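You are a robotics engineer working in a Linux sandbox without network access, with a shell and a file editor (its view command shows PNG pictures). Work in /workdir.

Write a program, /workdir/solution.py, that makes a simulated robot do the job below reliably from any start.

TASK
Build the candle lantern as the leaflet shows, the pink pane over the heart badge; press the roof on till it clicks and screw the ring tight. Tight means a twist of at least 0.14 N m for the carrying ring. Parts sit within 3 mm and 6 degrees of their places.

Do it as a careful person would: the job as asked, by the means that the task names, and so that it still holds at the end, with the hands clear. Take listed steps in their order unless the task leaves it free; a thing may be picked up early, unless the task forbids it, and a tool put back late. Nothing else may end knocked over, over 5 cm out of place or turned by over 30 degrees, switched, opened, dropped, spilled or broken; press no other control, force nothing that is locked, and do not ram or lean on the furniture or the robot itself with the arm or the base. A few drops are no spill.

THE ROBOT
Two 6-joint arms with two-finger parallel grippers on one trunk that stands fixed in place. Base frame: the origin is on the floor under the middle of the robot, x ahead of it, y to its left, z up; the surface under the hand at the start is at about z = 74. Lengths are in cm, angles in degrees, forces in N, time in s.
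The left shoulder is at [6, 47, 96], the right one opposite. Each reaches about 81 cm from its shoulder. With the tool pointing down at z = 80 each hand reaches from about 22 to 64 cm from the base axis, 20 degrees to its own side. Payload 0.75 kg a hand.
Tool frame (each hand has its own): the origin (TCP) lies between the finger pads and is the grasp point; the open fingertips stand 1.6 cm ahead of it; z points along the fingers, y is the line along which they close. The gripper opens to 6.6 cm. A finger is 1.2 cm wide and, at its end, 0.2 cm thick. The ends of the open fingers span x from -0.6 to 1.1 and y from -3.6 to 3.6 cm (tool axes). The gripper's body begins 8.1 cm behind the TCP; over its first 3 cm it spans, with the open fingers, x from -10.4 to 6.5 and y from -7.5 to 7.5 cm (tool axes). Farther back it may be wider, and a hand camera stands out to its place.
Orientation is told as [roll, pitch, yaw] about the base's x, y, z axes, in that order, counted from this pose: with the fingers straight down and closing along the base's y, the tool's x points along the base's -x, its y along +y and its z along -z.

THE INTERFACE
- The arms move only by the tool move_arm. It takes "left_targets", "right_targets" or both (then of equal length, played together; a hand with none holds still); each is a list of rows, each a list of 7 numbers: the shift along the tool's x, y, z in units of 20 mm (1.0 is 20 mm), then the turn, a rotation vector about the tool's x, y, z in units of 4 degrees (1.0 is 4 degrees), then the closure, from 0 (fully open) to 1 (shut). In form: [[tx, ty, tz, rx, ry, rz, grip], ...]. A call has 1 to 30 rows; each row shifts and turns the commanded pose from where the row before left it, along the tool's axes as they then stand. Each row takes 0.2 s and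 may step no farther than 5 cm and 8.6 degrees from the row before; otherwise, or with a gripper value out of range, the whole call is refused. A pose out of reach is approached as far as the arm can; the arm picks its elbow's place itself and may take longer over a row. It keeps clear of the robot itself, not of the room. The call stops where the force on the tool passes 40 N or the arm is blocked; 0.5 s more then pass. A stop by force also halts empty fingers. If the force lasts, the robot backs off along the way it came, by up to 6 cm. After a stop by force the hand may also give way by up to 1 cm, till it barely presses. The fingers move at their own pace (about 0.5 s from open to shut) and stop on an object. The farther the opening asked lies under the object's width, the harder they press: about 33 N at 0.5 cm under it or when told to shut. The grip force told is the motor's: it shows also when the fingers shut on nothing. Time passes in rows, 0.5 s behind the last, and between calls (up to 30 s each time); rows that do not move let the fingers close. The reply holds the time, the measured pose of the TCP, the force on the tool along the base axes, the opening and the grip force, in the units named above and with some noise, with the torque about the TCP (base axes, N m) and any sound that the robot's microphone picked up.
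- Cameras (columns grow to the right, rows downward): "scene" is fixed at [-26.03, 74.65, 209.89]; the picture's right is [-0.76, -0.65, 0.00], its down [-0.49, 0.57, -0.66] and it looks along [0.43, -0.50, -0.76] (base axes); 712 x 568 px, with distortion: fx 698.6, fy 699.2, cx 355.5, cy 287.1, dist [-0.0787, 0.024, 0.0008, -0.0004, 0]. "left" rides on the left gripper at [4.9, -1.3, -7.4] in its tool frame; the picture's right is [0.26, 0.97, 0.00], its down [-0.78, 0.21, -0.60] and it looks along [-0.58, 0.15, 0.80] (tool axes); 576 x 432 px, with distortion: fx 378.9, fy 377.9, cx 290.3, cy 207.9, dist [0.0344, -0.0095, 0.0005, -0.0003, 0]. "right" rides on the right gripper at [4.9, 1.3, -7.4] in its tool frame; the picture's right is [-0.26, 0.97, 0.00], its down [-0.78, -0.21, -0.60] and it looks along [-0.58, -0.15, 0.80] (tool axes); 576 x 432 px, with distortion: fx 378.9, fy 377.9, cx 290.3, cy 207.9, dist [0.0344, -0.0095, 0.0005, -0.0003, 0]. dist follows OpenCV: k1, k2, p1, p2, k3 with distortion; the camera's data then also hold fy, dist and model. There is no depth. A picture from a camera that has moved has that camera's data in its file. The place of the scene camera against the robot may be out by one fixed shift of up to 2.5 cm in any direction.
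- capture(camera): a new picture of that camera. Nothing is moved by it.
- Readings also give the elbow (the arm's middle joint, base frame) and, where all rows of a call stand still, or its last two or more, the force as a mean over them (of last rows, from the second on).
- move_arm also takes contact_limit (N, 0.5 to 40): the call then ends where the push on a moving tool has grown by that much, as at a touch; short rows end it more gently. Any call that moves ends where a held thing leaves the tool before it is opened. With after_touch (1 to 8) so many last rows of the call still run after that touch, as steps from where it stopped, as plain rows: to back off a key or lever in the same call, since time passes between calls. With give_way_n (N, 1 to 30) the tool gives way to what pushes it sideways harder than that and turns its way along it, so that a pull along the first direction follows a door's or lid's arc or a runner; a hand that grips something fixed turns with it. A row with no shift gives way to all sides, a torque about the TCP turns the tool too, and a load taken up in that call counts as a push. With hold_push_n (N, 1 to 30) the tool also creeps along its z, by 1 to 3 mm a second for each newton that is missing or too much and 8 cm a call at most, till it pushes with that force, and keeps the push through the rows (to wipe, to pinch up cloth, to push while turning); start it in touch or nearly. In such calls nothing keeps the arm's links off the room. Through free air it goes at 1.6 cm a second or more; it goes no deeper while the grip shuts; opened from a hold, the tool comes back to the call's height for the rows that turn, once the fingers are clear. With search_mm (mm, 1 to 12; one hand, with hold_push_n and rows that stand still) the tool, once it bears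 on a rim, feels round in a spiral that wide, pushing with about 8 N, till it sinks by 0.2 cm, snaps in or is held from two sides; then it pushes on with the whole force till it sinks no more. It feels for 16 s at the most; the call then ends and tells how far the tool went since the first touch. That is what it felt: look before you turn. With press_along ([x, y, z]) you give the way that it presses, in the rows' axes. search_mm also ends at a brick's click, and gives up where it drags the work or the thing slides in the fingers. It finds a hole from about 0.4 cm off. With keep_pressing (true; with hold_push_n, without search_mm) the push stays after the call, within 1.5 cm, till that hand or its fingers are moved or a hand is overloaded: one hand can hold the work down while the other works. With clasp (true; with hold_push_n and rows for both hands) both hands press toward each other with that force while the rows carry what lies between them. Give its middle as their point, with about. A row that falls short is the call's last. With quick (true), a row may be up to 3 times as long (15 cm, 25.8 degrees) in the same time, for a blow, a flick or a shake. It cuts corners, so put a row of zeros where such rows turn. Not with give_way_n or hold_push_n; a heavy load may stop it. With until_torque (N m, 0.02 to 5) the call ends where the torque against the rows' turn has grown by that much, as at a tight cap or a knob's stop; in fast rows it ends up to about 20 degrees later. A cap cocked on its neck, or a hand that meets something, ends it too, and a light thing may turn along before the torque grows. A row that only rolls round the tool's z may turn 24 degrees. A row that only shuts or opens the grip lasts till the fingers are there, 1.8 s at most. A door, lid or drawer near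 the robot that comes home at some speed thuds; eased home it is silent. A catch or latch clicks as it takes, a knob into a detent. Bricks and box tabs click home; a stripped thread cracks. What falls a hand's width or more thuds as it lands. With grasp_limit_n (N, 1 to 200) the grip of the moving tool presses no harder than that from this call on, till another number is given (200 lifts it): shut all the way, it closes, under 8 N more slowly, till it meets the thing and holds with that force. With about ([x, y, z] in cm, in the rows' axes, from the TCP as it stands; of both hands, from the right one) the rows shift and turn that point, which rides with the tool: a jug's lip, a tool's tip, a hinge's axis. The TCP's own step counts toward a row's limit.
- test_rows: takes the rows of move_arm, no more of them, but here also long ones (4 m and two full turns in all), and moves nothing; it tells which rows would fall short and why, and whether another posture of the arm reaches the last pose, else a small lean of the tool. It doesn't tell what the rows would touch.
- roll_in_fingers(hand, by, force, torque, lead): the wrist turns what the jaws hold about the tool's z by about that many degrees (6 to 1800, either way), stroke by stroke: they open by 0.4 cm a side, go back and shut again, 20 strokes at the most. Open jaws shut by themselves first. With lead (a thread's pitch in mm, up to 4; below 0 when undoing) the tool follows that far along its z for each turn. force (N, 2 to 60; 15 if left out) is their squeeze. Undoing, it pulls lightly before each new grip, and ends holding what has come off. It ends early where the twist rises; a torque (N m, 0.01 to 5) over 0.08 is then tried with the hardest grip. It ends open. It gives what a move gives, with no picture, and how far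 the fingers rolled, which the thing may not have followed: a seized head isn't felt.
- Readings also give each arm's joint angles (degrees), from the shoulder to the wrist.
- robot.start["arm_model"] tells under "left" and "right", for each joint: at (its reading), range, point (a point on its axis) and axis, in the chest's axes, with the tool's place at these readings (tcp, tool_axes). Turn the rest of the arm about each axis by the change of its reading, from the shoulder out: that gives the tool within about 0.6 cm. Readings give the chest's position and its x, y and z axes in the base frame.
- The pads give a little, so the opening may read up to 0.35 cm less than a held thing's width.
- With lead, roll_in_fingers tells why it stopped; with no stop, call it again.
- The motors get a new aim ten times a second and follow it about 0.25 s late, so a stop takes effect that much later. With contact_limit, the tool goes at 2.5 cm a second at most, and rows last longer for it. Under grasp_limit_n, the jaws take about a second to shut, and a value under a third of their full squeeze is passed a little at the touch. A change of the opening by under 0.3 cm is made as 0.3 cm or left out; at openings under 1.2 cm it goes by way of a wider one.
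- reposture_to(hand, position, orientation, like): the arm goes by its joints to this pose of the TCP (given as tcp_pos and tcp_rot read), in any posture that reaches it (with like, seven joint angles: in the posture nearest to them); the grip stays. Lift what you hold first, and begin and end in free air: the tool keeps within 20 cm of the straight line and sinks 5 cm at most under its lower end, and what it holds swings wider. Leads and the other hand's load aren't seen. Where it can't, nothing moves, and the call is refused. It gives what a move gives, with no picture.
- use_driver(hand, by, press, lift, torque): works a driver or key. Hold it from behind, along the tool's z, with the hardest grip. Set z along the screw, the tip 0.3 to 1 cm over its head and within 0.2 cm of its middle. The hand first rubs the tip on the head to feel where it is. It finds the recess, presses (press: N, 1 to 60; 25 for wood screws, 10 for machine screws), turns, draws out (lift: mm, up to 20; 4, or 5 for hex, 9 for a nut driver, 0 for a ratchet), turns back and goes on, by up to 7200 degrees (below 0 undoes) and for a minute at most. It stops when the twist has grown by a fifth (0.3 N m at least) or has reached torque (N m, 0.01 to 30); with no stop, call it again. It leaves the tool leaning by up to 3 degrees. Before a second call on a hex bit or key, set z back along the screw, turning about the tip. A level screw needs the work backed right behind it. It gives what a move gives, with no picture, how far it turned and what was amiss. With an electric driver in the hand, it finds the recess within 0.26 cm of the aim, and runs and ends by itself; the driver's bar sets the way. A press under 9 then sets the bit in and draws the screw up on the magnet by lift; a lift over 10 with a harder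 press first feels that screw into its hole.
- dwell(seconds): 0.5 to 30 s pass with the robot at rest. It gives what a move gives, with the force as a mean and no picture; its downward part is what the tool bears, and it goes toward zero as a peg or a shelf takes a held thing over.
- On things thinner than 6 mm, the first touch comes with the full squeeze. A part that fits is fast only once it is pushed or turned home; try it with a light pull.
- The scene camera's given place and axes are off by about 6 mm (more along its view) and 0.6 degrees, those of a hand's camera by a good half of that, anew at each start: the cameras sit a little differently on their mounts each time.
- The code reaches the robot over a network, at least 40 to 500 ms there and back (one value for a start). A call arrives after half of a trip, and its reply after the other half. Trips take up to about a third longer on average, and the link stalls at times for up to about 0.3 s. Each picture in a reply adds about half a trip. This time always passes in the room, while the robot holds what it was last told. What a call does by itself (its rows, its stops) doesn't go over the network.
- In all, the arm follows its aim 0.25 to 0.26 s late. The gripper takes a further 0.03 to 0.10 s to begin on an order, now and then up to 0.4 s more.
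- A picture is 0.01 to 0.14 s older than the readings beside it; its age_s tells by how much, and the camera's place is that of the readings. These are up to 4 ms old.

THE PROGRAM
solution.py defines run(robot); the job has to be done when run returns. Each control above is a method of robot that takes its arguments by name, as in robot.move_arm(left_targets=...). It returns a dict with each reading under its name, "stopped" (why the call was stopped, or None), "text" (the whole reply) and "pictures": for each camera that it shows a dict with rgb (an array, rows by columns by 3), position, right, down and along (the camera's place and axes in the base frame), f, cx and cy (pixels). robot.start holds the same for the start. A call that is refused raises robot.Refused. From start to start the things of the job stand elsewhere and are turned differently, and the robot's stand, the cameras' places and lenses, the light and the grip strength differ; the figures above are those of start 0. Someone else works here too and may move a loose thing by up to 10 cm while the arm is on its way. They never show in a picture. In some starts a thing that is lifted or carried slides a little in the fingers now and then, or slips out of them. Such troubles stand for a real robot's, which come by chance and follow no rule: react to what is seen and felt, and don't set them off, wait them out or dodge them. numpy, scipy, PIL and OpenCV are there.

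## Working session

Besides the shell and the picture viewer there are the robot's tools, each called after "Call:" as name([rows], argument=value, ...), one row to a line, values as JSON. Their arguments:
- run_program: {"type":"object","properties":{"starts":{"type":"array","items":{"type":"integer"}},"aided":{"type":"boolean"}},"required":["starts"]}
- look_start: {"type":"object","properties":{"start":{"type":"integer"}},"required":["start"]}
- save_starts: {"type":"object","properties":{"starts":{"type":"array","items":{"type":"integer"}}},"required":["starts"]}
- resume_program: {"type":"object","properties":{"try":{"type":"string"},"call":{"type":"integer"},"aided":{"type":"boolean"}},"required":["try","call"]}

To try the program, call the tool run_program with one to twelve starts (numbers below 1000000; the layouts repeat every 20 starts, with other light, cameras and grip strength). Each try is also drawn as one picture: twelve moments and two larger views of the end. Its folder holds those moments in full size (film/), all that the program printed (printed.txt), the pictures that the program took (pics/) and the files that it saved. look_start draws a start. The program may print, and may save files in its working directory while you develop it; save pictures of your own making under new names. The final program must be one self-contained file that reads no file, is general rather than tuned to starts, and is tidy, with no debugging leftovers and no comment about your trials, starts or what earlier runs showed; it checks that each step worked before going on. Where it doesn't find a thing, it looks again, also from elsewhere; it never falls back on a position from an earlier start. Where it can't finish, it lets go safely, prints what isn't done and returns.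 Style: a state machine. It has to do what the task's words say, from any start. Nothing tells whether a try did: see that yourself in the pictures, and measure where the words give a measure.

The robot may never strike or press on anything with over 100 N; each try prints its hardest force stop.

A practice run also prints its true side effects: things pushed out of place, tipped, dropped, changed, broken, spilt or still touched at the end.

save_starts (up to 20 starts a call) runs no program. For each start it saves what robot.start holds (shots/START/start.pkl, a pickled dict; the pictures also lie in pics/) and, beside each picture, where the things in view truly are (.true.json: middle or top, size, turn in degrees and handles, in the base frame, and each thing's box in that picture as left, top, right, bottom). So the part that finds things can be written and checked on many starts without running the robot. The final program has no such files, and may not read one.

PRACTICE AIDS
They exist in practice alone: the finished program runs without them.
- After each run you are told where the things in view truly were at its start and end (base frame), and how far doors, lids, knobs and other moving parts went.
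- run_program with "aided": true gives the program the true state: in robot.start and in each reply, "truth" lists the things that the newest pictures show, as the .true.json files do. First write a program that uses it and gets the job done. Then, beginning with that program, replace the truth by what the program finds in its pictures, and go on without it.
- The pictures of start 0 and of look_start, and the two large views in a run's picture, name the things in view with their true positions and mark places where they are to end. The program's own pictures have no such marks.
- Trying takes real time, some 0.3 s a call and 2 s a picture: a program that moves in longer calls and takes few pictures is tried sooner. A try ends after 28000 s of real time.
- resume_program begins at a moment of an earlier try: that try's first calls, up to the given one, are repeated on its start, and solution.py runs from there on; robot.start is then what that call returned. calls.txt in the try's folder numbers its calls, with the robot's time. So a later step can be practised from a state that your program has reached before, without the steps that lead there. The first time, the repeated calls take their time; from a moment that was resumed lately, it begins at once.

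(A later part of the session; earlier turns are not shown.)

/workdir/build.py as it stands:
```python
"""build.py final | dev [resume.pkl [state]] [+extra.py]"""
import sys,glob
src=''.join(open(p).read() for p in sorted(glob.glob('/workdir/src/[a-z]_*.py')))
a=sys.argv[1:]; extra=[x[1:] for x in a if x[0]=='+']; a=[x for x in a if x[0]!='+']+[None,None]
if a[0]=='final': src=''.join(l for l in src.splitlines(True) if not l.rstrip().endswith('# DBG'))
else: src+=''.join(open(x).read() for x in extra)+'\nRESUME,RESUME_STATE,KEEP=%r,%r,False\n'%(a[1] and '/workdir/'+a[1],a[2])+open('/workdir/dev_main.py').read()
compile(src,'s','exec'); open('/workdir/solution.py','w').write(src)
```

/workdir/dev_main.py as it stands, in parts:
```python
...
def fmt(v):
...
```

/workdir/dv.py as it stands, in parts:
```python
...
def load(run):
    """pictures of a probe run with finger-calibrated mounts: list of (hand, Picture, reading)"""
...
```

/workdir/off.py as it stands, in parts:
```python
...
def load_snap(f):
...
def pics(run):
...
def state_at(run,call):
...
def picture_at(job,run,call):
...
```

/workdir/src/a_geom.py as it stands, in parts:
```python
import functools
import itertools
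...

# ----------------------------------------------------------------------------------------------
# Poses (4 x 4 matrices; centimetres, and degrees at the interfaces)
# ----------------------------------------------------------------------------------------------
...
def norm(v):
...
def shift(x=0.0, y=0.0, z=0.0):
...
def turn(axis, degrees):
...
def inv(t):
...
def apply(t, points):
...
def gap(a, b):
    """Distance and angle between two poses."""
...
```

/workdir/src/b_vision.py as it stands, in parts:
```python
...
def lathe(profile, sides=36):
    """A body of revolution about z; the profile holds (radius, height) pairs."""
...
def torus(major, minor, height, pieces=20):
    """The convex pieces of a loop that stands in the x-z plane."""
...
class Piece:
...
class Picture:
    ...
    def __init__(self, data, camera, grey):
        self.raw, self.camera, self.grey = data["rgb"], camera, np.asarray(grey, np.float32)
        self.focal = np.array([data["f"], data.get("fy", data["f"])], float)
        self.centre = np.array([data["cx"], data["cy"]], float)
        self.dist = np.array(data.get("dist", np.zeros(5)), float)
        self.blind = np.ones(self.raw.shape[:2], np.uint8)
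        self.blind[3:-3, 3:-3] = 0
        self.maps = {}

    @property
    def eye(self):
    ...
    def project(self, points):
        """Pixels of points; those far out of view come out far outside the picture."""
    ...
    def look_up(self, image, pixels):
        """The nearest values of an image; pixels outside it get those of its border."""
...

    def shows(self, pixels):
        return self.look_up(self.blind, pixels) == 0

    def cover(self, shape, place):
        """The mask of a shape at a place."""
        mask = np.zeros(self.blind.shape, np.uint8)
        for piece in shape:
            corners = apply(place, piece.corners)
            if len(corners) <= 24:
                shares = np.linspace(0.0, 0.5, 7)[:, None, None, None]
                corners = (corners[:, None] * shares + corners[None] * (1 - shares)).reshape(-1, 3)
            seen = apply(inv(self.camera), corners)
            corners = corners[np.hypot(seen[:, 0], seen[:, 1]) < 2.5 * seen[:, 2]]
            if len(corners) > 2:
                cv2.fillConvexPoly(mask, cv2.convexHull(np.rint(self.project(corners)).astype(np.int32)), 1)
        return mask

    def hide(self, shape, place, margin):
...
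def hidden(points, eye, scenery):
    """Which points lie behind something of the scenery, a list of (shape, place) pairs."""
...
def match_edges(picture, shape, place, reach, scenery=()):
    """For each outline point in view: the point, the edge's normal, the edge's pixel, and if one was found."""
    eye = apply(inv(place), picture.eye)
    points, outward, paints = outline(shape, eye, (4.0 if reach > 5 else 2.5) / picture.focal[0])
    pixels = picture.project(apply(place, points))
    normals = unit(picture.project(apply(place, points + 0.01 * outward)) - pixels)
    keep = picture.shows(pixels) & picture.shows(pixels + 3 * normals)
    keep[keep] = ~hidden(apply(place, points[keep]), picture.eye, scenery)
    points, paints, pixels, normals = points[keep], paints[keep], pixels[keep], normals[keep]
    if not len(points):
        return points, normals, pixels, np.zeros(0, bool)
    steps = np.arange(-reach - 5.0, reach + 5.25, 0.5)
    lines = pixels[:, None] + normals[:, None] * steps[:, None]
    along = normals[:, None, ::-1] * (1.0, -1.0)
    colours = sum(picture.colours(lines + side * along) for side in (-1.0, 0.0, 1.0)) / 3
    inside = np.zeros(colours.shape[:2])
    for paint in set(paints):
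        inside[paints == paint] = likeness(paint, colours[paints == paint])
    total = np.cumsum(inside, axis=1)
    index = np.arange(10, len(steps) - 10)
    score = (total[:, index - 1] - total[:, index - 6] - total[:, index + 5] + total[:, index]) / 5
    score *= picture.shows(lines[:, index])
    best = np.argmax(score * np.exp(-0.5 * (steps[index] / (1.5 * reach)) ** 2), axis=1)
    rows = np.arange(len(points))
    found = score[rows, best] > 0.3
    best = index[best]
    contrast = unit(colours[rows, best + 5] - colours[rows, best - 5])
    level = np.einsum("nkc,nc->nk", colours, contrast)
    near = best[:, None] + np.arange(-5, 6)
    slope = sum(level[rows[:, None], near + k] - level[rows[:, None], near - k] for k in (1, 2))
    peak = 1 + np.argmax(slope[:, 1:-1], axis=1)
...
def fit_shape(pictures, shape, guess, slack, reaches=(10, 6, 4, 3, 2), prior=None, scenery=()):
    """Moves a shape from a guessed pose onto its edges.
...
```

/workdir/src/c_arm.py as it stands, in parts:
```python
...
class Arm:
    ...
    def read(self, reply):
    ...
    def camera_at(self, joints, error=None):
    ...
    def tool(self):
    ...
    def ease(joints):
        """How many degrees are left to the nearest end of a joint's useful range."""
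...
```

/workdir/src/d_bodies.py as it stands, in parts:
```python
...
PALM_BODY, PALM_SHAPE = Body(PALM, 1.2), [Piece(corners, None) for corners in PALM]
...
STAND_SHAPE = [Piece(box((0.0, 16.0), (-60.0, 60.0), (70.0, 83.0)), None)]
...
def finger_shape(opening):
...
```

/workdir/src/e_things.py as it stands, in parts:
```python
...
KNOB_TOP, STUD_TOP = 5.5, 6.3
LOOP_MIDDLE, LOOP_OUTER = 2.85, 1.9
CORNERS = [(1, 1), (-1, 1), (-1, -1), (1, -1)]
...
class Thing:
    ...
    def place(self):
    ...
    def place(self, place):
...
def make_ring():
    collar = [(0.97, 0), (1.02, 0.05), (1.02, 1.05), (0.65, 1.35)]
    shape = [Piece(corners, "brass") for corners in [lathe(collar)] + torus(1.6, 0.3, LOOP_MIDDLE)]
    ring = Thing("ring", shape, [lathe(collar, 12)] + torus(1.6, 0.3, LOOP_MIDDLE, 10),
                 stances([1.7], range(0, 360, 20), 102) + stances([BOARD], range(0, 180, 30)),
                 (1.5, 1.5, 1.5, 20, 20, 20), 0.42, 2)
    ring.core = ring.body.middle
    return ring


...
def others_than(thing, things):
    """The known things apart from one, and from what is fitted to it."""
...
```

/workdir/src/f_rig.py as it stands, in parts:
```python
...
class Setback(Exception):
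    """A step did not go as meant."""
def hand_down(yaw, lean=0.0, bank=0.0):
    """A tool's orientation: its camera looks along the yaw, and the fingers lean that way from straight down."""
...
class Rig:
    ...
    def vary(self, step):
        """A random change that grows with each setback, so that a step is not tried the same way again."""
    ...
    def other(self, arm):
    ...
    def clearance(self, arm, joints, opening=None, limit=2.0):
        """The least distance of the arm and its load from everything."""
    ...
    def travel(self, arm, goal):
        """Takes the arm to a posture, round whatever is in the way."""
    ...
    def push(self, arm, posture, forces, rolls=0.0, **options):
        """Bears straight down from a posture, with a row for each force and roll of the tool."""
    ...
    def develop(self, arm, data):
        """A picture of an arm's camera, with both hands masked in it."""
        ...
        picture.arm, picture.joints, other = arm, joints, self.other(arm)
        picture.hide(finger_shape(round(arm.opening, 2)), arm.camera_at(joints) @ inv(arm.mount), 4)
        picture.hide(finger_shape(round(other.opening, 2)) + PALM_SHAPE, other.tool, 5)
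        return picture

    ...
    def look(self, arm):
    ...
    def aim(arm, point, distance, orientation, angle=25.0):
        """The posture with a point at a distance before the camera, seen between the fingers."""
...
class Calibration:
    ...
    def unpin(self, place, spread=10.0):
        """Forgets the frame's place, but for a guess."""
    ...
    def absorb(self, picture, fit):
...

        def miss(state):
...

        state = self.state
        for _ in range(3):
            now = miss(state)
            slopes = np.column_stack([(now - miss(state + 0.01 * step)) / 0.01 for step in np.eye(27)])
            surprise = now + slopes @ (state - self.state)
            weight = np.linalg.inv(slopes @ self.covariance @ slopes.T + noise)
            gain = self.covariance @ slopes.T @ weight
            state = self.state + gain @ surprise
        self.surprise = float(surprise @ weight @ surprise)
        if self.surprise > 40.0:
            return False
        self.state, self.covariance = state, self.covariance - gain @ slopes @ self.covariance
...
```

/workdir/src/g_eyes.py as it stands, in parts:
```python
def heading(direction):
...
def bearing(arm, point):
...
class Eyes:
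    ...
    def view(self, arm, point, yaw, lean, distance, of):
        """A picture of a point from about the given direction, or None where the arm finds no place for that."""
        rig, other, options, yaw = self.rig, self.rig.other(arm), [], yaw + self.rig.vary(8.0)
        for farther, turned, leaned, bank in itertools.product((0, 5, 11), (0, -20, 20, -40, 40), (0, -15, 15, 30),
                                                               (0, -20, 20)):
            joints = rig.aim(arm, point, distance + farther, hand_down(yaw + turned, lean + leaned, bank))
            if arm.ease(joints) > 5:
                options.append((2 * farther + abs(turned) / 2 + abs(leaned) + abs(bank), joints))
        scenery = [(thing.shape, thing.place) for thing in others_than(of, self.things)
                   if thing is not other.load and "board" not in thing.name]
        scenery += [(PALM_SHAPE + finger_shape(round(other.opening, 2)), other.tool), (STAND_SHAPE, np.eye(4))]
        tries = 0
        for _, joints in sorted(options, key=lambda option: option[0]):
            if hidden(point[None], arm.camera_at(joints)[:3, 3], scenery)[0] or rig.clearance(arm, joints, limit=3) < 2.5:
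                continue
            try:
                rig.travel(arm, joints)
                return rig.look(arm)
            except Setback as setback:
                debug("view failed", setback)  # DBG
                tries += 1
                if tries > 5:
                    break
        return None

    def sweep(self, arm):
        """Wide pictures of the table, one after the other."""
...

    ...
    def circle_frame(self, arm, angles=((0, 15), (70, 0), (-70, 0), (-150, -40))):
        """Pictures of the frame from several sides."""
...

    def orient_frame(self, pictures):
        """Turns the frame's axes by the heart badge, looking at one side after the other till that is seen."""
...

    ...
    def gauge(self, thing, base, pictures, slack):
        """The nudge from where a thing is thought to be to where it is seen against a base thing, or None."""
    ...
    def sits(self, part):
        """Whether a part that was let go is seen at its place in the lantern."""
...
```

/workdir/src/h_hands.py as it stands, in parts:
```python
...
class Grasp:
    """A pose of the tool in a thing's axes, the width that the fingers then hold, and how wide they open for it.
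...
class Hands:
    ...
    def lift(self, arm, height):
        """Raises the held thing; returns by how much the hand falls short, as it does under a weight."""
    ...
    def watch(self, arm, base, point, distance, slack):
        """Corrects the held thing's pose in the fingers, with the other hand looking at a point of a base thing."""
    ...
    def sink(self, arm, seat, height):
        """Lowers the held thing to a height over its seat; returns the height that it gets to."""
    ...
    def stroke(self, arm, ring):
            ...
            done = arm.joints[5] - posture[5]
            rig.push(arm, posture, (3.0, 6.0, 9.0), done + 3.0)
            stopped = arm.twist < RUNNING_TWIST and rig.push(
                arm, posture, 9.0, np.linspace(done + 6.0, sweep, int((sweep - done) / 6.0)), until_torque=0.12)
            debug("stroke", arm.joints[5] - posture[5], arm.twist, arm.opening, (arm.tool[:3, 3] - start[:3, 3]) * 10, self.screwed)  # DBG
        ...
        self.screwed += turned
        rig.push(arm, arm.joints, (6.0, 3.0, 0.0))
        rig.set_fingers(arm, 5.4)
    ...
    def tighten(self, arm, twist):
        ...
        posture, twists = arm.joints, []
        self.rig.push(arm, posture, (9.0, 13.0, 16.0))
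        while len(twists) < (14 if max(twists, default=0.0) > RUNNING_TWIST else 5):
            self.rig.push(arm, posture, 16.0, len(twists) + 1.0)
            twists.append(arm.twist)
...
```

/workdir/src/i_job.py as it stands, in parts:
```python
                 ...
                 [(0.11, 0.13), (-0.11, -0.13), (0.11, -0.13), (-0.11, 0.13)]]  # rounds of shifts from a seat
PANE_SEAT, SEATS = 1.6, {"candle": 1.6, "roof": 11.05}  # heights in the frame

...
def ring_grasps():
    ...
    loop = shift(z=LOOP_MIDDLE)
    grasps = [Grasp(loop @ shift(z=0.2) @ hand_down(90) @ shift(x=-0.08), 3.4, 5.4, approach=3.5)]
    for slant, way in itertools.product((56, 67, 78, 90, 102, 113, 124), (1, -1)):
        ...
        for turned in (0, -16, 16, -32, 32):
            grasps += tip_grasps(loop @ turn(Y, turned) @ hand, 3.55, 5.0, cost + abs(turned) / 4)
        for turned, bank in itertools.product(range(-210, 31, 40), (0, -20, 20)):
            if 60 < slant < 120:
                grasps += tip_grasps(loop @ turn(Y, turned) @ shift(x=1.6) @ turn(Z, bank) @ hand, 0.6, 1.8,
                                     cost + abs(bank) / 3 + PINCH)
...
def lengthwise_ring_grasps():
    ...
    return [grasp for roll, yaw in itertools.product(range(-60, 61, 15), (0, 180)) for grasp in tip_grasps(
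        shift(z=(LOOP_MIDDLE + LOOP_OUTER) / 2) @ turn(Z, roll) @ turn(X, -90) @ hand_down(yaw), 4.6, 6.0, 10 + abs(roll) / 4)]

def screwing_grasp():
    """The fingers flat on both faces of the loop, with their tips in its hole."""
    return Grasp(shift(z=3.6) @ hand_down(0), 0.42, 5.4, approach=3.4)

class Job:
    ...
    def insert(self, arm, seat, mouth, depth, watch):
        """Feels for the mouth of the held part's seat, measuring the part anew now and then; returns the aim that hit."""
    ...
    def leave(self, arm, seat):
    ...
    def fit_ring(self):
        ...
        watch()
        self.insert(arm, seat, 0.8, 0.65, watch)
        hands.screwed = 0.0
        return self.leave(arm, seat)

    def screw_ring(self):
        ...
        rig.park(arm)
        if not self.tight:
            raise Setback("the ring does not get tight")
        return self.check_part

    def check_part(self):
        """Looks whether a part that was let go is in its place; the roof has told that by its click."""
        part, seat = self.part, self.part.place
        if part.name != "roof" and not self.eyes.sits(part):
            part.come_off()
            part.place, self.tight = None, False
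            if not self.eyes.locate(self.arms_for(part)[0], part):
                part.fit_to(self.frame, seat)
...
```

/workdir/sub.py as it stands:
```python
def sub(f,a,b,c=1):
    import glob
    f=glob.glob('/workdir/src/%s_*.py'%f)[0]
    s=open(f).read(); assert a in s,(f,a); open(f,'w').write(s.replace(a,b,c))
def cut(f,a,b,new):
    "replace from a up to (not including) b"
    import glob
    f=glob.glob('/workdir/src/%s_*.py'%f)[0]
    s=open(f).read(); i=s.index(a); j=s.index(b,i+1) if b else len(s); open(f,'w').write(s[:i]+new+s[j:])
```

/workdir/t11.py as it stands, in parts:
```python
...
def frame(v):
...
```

```bash
cd /workdir && grep -h "carrying" t1.txt | head -3; cat > p3.py <<'E'
from off import *
from scipy.optimize import least_squares
def ring_shape(d):
    major,minor,mid,cr,ch,ct,cr2=d
    return [Piece(c,'brass') for c in [lathe([(cr-.05,0),(cr,.05),(cr,ch),(cr2,ct)])]+torus(major,minor,mid)]
d0=np.array([1.6,.3,2.85,1.02,1.05,1.35,.65])
# pairs of views of the ring on the stud
groups=[]
for run in glob.glob('runs/023_start*')+glob.glob('runs/022_start29')+glob.glob('runs/022_start3[02]'):
    calls=sorted({f.split('/')[-1][1:4] for f in glob.glob(run+'/s*_gauge.pkl')})
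    for c in calls:
        g=[]
        for f in sorted(glob.glob(run+'/s%s?_gauge.pkl'%c)):
            p,th,it=load_snap(f)
            if 'ring' not in it: continue
            rel=inv(it['roof'])@th['ring'].place
            if abs(rel[2,3]-5.5)>.3 or norm(rel[:2,3])>.3: continue
            p.camera=th['roof'].place@inv(it['roof'])@p.camera
            g.append(p)
        if len(g)==2: groups.append((run,c,g,th))
print(len(groups))
def evaluate(d,show=False):
    sh=ring_shape(d); out=[]
    for run,c,g,th in groups:
        fit=fit_shape(g,sh,th['ring'].place,np.array([.5,.5,.5,3,3,8.]),(6,4,3,3))
        r=[]
        for p in g:
            P,N,E,F=match_edges(p,sh,fit.place,3)
            m=np.sum((E-p.project(apply(fit.place,P)))*N,1)[F]*norm(p.eye-fit.place[:3,3])/379*10; P=P[F]
            rad=np.hypot(P[:,0],P[:,2]-d[2]); loop=(P[:,2]>1.7)
            r.append((m,loop&(rad>d[0]+.15),loop&(rad<d[0]-.15),(P[:,2]<1.1)&(P[:,2]>.15),P[:,2]<.1,P))
        m,o,i,s,b,P=[np.concatenate(x) for x in zip(*r)]
        top=o&(P[:,2]>4.3); side=o&(abs(P[:,0])>1.5)
        out.append([np.median(m[k]) if k.sum()>3 else np.nan for k in (side,top,i,s,b)]+[np.sqrt(np.mean(np.minimum(m*m,1)))]+list((inv(th['roof'].place)@fit.place)[:3,3]*10))
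        if show: print(run[-7:],c,np.round(out[-1],2))
    print(d,'side top inner collar foot rms',np.round(np.nanmean(out,0),2))
evaluate(d0,True)
evaluate(np.array([1.5,.3,2.8,1.,1.05,1.35,.65]))
evaluate(np.array([1.55,.3,2.8,1.,1.05,1.35,.65]))
E
python p3.py
```

```text
   carrying ring [41.0, -12.3, 75.9] [3.8, 2.0, 4.7] 157.0 102 [74.4, 77.4] {}
   carrying ring [35.2, -32.5, 75.0] [3.8, 2.0, 4.7] -126.0 92 [73.2, 76.7] {}
   carrying ring [29.2, -28.5, 75.9] [3.8, 2.0, 4.7] -82.0 102 [74.4, 77.4] {}
6
start47 163 [-0.61 -0.29  0.09 -0.22 -0.19  0.58 -0.15 -1.34 57.32]
start47 272 [-0.73 -0.41 -0.01 -0.29 -0.48  0.59  1.09 -0.54 53.14]
start44 141 [-1.27 -0.47 -0.01 -0.56 -0.38  0.59  1.07 -0.26 57.29]
start44 268 [-1.25 -0.53 -0.16 -0.69 -0.44  0.65  0.26  1.06 53.54]
start29 523 [-0.83 -0.36  0.05 -0.4  -0.44  0.68 -0.01 -0.79 54.  ]
start32 568 [-0.7  -0.64 -0.08  0.1  -0.26  0.63  1.51  0.04 53.13]
[1.6  0.3  2.85 1.02 1.05 1.35 0.65] side top inner collar foot rms [-0.9  -0.45 -0.02 -0.34 -0.36  0.62  0.63 -0.3  54.74]
[1.5  0.3  2.8  1.   1.05 1.35 0.65] side top inner collar foot rms [-0.15 -0.15 -0.25 -0.21 -0.02  0.47  0.15  0.01 55.82]
[1.55 0.3  2.8  1.   1.05 1.35 0.65] side top inner collar foot rms [-0.54 -0.28 -0.11 -0.17 -0.09  0.53  0.29 -0.13 55.46]
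```

```bash
cd /workdir && python - <<'E'
s=open('p3.py').read()
s=s[:s.index('evaluate(d0,True)')]+'''
for d in ([1.52,.27,2.75,1.,1.05,1.35,.65],[1.5,.28,2.72,.99,1.05,1.35,.65],[1.5,.28,2.8,.99,1.05,1.35,.65],[1.5,.28,2.85,.99,1.05,1.35,.65],[1.5,.28,2.8,.99,1.2,1.3,.85],[1.5,.28,2.8,.99,.95,1.3,.6]): evaluate(np.array(d))
evaluate(np.array([1.5,.28,2.8,.99,1.05,1.35,.65]),True)
sh=ring_shape([1.5,.28,2.8,.99,1.05,1.35,.65]); ims=[]
for run,c,g,th in groups[1:4]:
    R=th['ring']; R.shape=sh
    fit=fit_shape(g,sh,R.place,np.array([.5,.5,.5,3,3,8.]),(6,4,3,3))
    ims.append(np.vstack([ov2(p,[(R,fit.place)],apply(fit.place,2.2*Z),45,5) for p in g]))
cv2.imwrite('v/a.png',np.hstack(ims))
'''
open('p3.py','w').write(s)
E
python p3.py
```

```text
6
[1.52 0.27 2.75 1.   1.05 1.35 0.65] side top inner collar foot rms [ 0.01  0.13  0.13 -0.25  0.16  0.47  0.12 -0.04 56.11]
[1.5  0.28 2.72 0.99 1.05 1.35 0.65] side top inner collar foot rms [ 0.08 -0.21 -0.05 -0.18  0.29  0.47 -0.01  0.12 56.42]
[1.5  0.28 2.8  0.99 1.05 1.35 0.65] side top inner collar foot rms [ 0.05  0.05 -0.04 -0.09  0.09  0.45  0.17  0.02 55.85]
[1.5  0.28 2.85 0.99 1.05 1.35 0.65] side top inner collar foot rms [ 0.05 -0.   -0.04 -0.04  0.    0.45  0.28 -0.03 55.49]
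[1.5  0.28 2.8  0.99 1.2  1.3  0.85] side top inner collar foot rms [ 0.06  0.08 -0.03 -0.2  -0.03  0.47  0.07  0.08 55.71]
[1.5  0.28 2.8  0.99 0.95 1.3  0.6 ] side top inner collar foot rms [ 0.06  0.03 -0.04 -0.01  0.13  0.48  0.19  0.02 55.87]
start47 163 [ 0.24  0.15 -0.03 -0.01  0.19  0.4   0.09 -0.24 58.24]
start47 272 [ 0.08  0.26 -0.06 -0.    0.06  0.38  0.11 -0.18 54.32]
start44 141 [-0.19  0.24 -0.02 -0.08  0.09  0.39  0.12  0.12 58.45]
start44 268 [ 0.05  0.16 -0.06 -0.4   0.04  0.52  0.17  0.09 54.83]
start29 523 [ 0.12 -0.54 -0.02 -0.19  0.03  0.49  0.21  0.26 54.97]
start32 568 [ 0.02  0.03 -0.04  0.16  0.09  0.49  0.32  0.08 54.29]
[1.5  0.28 2.8  0.99 1.05 1.35 0.65] side top inner collar foot rms [ 0.05  0.05 -0.04 -0.09  0.09  0.45  0.17  0.02 55.85]
```

```bash
cd /workdir && cp old/src_ctx5/b_vision.py src/ && cp old/src_ctx5/a_geom.py src/ && python - <<'E'
from sub import *
sub('e','LOOP_MIDDLE, LOOP_OUTER = 2.85, 1.9','LOOP_MIDDLE, LOOP_RADIUS, LOOP_OUTER = 2.8, 1.5, 1.8')
sub('e','collar = [(0.97, 0), (1.02, 0.05), (1.02, 1.05), (0.65, 1.35)]','collar = [(0.94, 0), (0.99, 0.05), (0.99, 1.05), (0.65, 1.35)]')
sub('e','torus(1.6, 0.3, LOOP_MIDDLE)]','torus(LOOP_RADIUS, 0.28, LOOP_MIDDLE)]')
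sub('e','torus(1.6, 0.3, LOOP_MIDDLE, 10)','torus(LOOP_RADIUS, 0.3, LOOP_MIDDLE, 10)')
sub('i','shift(x=-0.08), 3.4, 5.4','shift(x=-0.08), 3.35, 5.2')
sub('i','hand, 3.55, 5.0,','hand, 3.45, 4.9,')
sub('i','shift(x=1.6) @ turn(Z, bank)','shift(x=LOOP_RADIUS) @ turn(Z, bank)')
sub('i','hand_down(yaw), 4.6, 6.0,','hand_down(yaw), 4.45, 5.8,')
# hand in the picture: a mask for black things, an occluder for the others
sub('b','''        self.blind[3:-3, 3:-3] = 0
        self.maps = {}
''','''        self.blind[3:-3, 3:-3] = 0
        self.murky, self.passers = self.blind.copy(), []  # where the other hand is, and its (shape, place) pairs
        self.maps = {}
''')
sub('b','''    def shows(self, pixels):
        return self.look_up(self.blind, pixels) == 0
''','''    def shows(self, pixels, black=True):
        """Where the picture can be used; black things cannot be told from the other hand even before it."""
        return (self.look_up(self.blind, pixels) | self.look_up(self.murky, pixels) & black) == 0
''')
cut('b','    def cover(self','# ----------------------------------------------------------------------------------------------\n# Fitting','''    def cover(self, shape, place, margin):
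        """The mask of a shape at a place, with a margin in pixels."""
        mask = np.zeros(self.blind.shape, np.uint8)
        for piece in shape:
            corners = apply(place, piece.corners)
            if len(corners) <= 24:
                shares = np.linspace(0.0, 0.5, 7)[:, None, None, None]
                corners = (corners[:, None] * shares + corners[None] * (1 - shares)).reshape(-1, 3)
            seen = apply(inv(self.camera), corners)
            corners = corners[np.hypot(seen[:, 0], seen[:, 1]) < 2.5 * seen[:, 2]]
            if len(corners) > 2:
                cv2.fillConvexPoly(mask, cv2.convexHull(np.rint(self.project(corners)).astype(np.int32)), 1)
        return cv2.dilate(mask, cv2.getStructuringElement(cv2.MORPH_ELLIPSE, (2 * margin + 1, 2 * margin + 1)))


''')
sub('b','''    keep = picture.shows(pixels) & picture.shows(pixels + 3 * normals)
    keep[keep] = ~hidden(apply(place, points[keep]), picture.eye, scenery)
''','''    keep = picture.shows(pixels, paints == "black") & picture.shows(pixels + 3 * normals, paints == "black")
    for margin, things in ((0.0, scenery), (-0.2, picture.passers), (0.3, picture.passers)):
        keep[keep] = ~hidden(apply(place, (points + margin * outward)[keep]), picture.eye, things)
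''')
sub('b','''    score *= picture.shows(lines[:, index])
''','''    score *= picture.shows(lines[:, index], (paints == "black")[:, None])
''')
sub('f','''        picture.hide(finger_shape(round(arm.opening, 2)), arm.camera_at(joints) @ inv(arm.mount), 4)
        picture.hide(finger_shape(round(other.opening, 2)) + PALM_SHAPE, other.tool, 5)
''','''        picture.passers = [(finger_shape(round(other.opening, 2)) + PALM_SHAPE, other.tool)]
        picture.blind |= picture.cover(finger_shape(round(arm.opening, 2)), picture.camera @ inv(arm.mount), 4)
        picture.murky |= picture.cover(*picture.passers[0], 5)
''')
sub('h','''rig.push(arm, posture, (3.0, 6.0, 9.0), done + 3.0)''','''rig.push(arm, posture, (4.0, 8.0, 12.0), done + 3.0)''')
sub('h','''arm, posture, 9.0, np.linspace(done''','''arm, posture, 12.0, np.linspace(done''')
sub('h','''rig.push(arm, arm.joints, (6.0, 3.0, 0.0))''','''rig.push(arm, arm.joints, (8.0, 4.0, 0.0))''')
sub('h','''(9.0, 13.0, 16.0))''','''(12.0, 17.0, 22.0))''')
sub('h','''posture, 16.0, len(twists)''','''posture, 22.0, len(twists)''')
sub('i','''        self.insert(arm, seat, 0.8, 0.65, watch)
        hands.screwed = 0.0
        return self.leave(arm, seat)
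''','''        for _ in range(3):
            hands.sink(arm, self.insert(arm, seat, STUD_TOP - KNOB_TOP, 0.45, watch), 0.1)
            watch()
            debug("on the stud", (inv(seat) @ arm.load.place)[:3, 3] * 10)  # DBG
            if arm.load.place[2, 3] - seat[2, 3] < LOOSE_RING + 0.22 and gap(arm.load.place, seat)[0] < 0.65:
                hands.screwed = 0.0
                return self.leave(arm, shift(z=LOOSE_RING) @ seat)
            hands.lift(arm, 1.0)
        raise Setback("the ring does not go onto its stud")
''')
sub('i','''PANE_SEAT, SEATS =''','''LOOSE_RING = 0.35  # how high over its seat the ring rests before it is screwed down
PANE_SEAT, SEATS =''')
sub('i','return Grasp(shift(z=3.6) @ hand_down(0), 0.42, 5.4, approach=3.4)','return Grasp(shift(z=3.3) @ hand_down(0), 0.42, 5.4, approach=3.4)')
sub('i','''        if not self.tight:
            raise Setback("the ring does not get tight")
''','''        if not self.tight:
            raise Setback("the ring does not get tight")
        ring.place = shift(z=-LOOSE_RING) @ ring.place
        self.eyes.calibration.unpin(self.frame.place, 3.0)
        self.eyes.circle_frame(rig.other(arm), ((0, 15), (50, 15)))
''')
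E
grep -n "\.hide(\|\.shows(\|\.cover(" src/[a-i]_*.py | cut -c1-150
cat > p3.py <<'E'
from off import *
for run,call in [('47',125),('47',152),('50',117),('50',138),('44',129)]:
    r='023_start'+run; job=state_at(r,call); ring=job.things['ring']; a=job.right
    cs=[c for c in pics(r) if c<=call][-3:]
    ps=[picture_at(job,r,c) for c in cs]
    ring.place=a.tool@a.hold
    def debug(*a): print('   ',*map(fmt,a))
    snap=lambda *a:None
    print(run,cs,fmt(a.tool[:3,2]),[round(heading(ring.middle-p.eye)) for p in ps], bearing(job.left,ring.middle))
    job.eyes.gauge(ring,job.things['roof'],ps,(.4,.4,.4,8,5,5))
E
python p3.py
```

```text
src/b_vision.py:242:    keep = picture.shows(pixels, paints == "black") & picture.shows(pixels + 3 * normals, paints == "black")
src/b_vision.py:258:    score *= picture.shows(lines[:, index], (paints == "black")[:, None])
src/b_vision.py:316:        shown = picture.shows(pixels)
src/b_vision.py:346:            score += np.sum(np.maximum(step, 0.0) * picture.shows(at), axis=1)
src/e_things.py:211:                 for picture in pictures if picture.shows(picture.project(around)).all()]
src/e_things.py:252:        if sign * unit(picture.eye - end[:3, 3]) @ end[:3, 2] > 0.25 and picture.shows(pixels).all():
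src/f_rig.py:205:        picture.blind |= picture.cover(finger_shape(round(arm.opening, 2)), picture.camera @ inv(arm.mount), 4)
src/f_rig.py:206:        picture.murky |= picture.cover(*picture.passers[0], 5)
47 [121, 124, 125] [1.0 0.0 -0.0] [-52, -92, 10] -59.82228098763695Traceback (most recent call last):
  File "/workdir/p3.py", line 10, in <module>
    job.eyes.gauge(ring,job.things['roof'],ps,(.4,.4,.4,8,5,5))
    ~~~~~~~~~~~~~~^^^^^^^^^^^^^^^^^^^^^^^^^^^^^^^^^^^^^^^^^^^^^
  File "/workdir/src/g_eyes.py", line 217, in gauge
    snap("nobase", picture, [(base, base.place), (thing, expected)])  # DBG
    ~~~~^^^^^^^^^^^^^^^^^^^^^^^^^^^^^^^^^^^^^^^^^^^^^^^^^^^^^^^^^^^^
  File "<string>", line 38, in snap
NameError: name 'ROBOT' is not defined
```

```bash
cd /workdir && sed -i "s/    def debug(\*a): print('   ',\*map(fmt,a))/    import off; off.debug=lambda *a: print('   ',*map(fmt,a))/; s/    snap=lambda \*a:None/    off.snap=lambda *a:None/" p3.py && python p3.py
```

```text
47 [121, 124, 125] [1.0 0.0 -0.0] [-52, -92, 10] -59.82228098763695
    gauge no base
    gauge left 151 0.82 [0.4 -0.2 -0.1 -0.1 0.0 -0.1] (85 0.87 [-1.0 -0.1 -0.1 -1.5 -1.6 -2.3])
    gauge right 112 0.86 [-0.0 0.4 0.4 0.1 0.2 -0.2] (252 0.88 [-2.1 -1.2 0.8 -1.9 -3.3 -2.9])
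    gauged [-0.8 -0.9 -0.4 -2.0 -2.5 -2.6] [0.5 0.4 0.5 0.5 0.7 0.8]
47 [148, 151, 152] [1.0 0.1 -0.0] [-54, -94, 17] -60.24574942769627
    gauge no base
    gauge left 147 0.79 [0.9 -0.6 -0.1 -0.1 -0.0 -0.0] (69 0.85 [-0.5 -0.9 -0.2 -1.8 -2.7 -2.8])
    gauge right 106 0.93 [0.2 0.1 0.5 0.3 0.2 -0.2] (244 0.83 [-1.8 -1.2 0.9 -2.2 -3.1 -3.5])
    gauged [-0.6 -0.9 -0.1 -2.2 -2.7 -3.1] [0.5 0.5 0.5 0.6 0.7 0.9]
50 [114, 116, 117] [-0.6 0.8 -0.1] [-14, -77, 129] -61.1607965412981
    gauge left 156 0.70 [-1.6 -3.3 -0.0 -0.0 0.1 0.0] (131 0.91 [0.2 3.2 0.8 2.5 1.8 -5.2])
    gauge left 140 0.78 [-2.0 -2.9 0.3 0.2 -0.0 0.2] (95 0.64 [0.6 4.0 1.0 2.0 2.7 -6.1])
    gauge right 0 0.00 [0 0 0 0 0 0] (103 0.65 [-1.6 -1.9 1.6 3.5 4.1 -4.2])
    gauged [0.4 3.1 0.4 3.0 3.2 -4.8] [0.7 0.6 0.5 0.9 1.1 1.2]
50 [135, 137, 138] [-0.6 0.8 -0.1] [-17, -78, 132] -61.522851413647324
    gauge left 157 0.83 [-1.6 -3.3 0.1 -0.0 0.1 0.1] (141 0.89 [-0.2 3.6 1.1 2.3 1.5 -5.8])
    gauge left 143 0.79 [-2.2 -2.7 0.5 0.1 0.0 0.1] (95 0.66 [0.4 3.7 1.0 1.9 2.6 -5.1])
    gauge right 0 0.00 [0 0 0 0 0 0] (111 0.69 [-1.3 -2.1 2.4 2.9 3.7 -3.7])
    gauged [0.3 3.3 0.6 2.7 2.7 -4.7] [0.7 0.6 0.5 0.9 1.0 1.2]
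44 [126, 128, 129] [-0.5 0.8 0.0] [-11, -73, 124] -60.42384312178375
    gauge no base
    gauge left 119 0.68 [1.4 -2.1 0.3 -0.0 0.0 0.5] (132 0.86 [-4.6 -0.2 2.9 -7.8 -4.4 -6.4])
    gauge right 0 0.00 [0 0 0 0 0 0] (92 0.58 [-0.6 -5.1 -0.8 -4.5 -4.1 -5.4])
    gauged [-3.3 -3.2 -0.2 -4.6 -3.5 -5.0] [0.8 1.2 0.9 1.2 1.1 1.5]
```

```bash
cd /workdir && python - <<'E'
from sub import *
cut('g','        rig, other, options, yaw =','    def sweep(','''        rig, other, options, yaw = self.rig, self.rig.other(arm), [], yaw + self.rig.vary(8.0)
        scenery = [(thing.shape, thing.place) for thing in others_than(of, self.things)
                   if thing is not other.load and "board" not in thing.name] + [(STAND_SHAPE, np.eye(4))]
        hand = [(PALM_SHAPE + finger_shape(round(other.opening, 2)), other.tool)]
        halo = point + 2.0 * np.array([X, -X, Y, -Y, -Z, -2 * Z])
        for farther, turned, leaned, bank in itertools.product((0, 5, 11), (0, -20, 20, -40, 40), (0, -15, 15, 30),
                                                               (0, -20, 20)):
            joints = rig.aim(arm, point, distance + farther, hand_down(yaw + turned, lean + leaned, bank))
            eye = arm.camera_at(joints)[:3, 3]
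            if arm.ease(joints) > 5 and not hidden(point[None], eye, scenery + hand)[0]:
                cost = 2 * farther + abs(turned) / 2 + abs(leaned) + abs(bank) + 8 * hidden(halo, eye, hand).sum()
                options.append((cost, joints))
        roomy = (joints for _, joints in sorted(options, key=lambda option: option[0])
                 if rig.clearance(arm, joints, limit=3.0) > 2.5)
        for joints in itertools.islice(roomy, 6):
            with contextlib.suppress(Setback):
                rig.travel(arm, joints)
                return rig.look(arm)
        debug("view failed")  # DBG
        return None

''')
sub('a','import functools','import contextlib\nimport functools')
sub('g','''    def orient_frame(self''','''    def follow_frame(self, arm, spread):
        """Measures the frame's place anew after a push or a twist that may have shifted it a little."""
        self.calibration.unpin(self.frame.place, spread)
        self.circle_frame(arm, ((0, 15), (50, 15)))

    def orient_frame(self''')
sub('i','''        self.eyes.calibration.unpin(self.frame.place, 3.0)
        self.eyes.circle_frame(rig.other(arm), ((0, 15), (50, 15)))
''','''        self.eyes.follow_frame(rig.other(arm), 3.0)
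''')
sub('i','''        """Looks whether a part that was let go is in its place; the roof has told that by its click."""
        part, seat = self.part, self.part.place
        if part.name != "roof" and not self.eyes.sits(part):
''','''        """Looks whether a part that was let go is in its place; the roof has told that by its click."""
        part, seat = self.part, self.part.place
        if part.name == "roof":
            self.eyes.follow_frame(self.left, 1.0)
        elif not self.eyes.sits(part):
''')
E
python build.py dev
```

```text
(no output)
```

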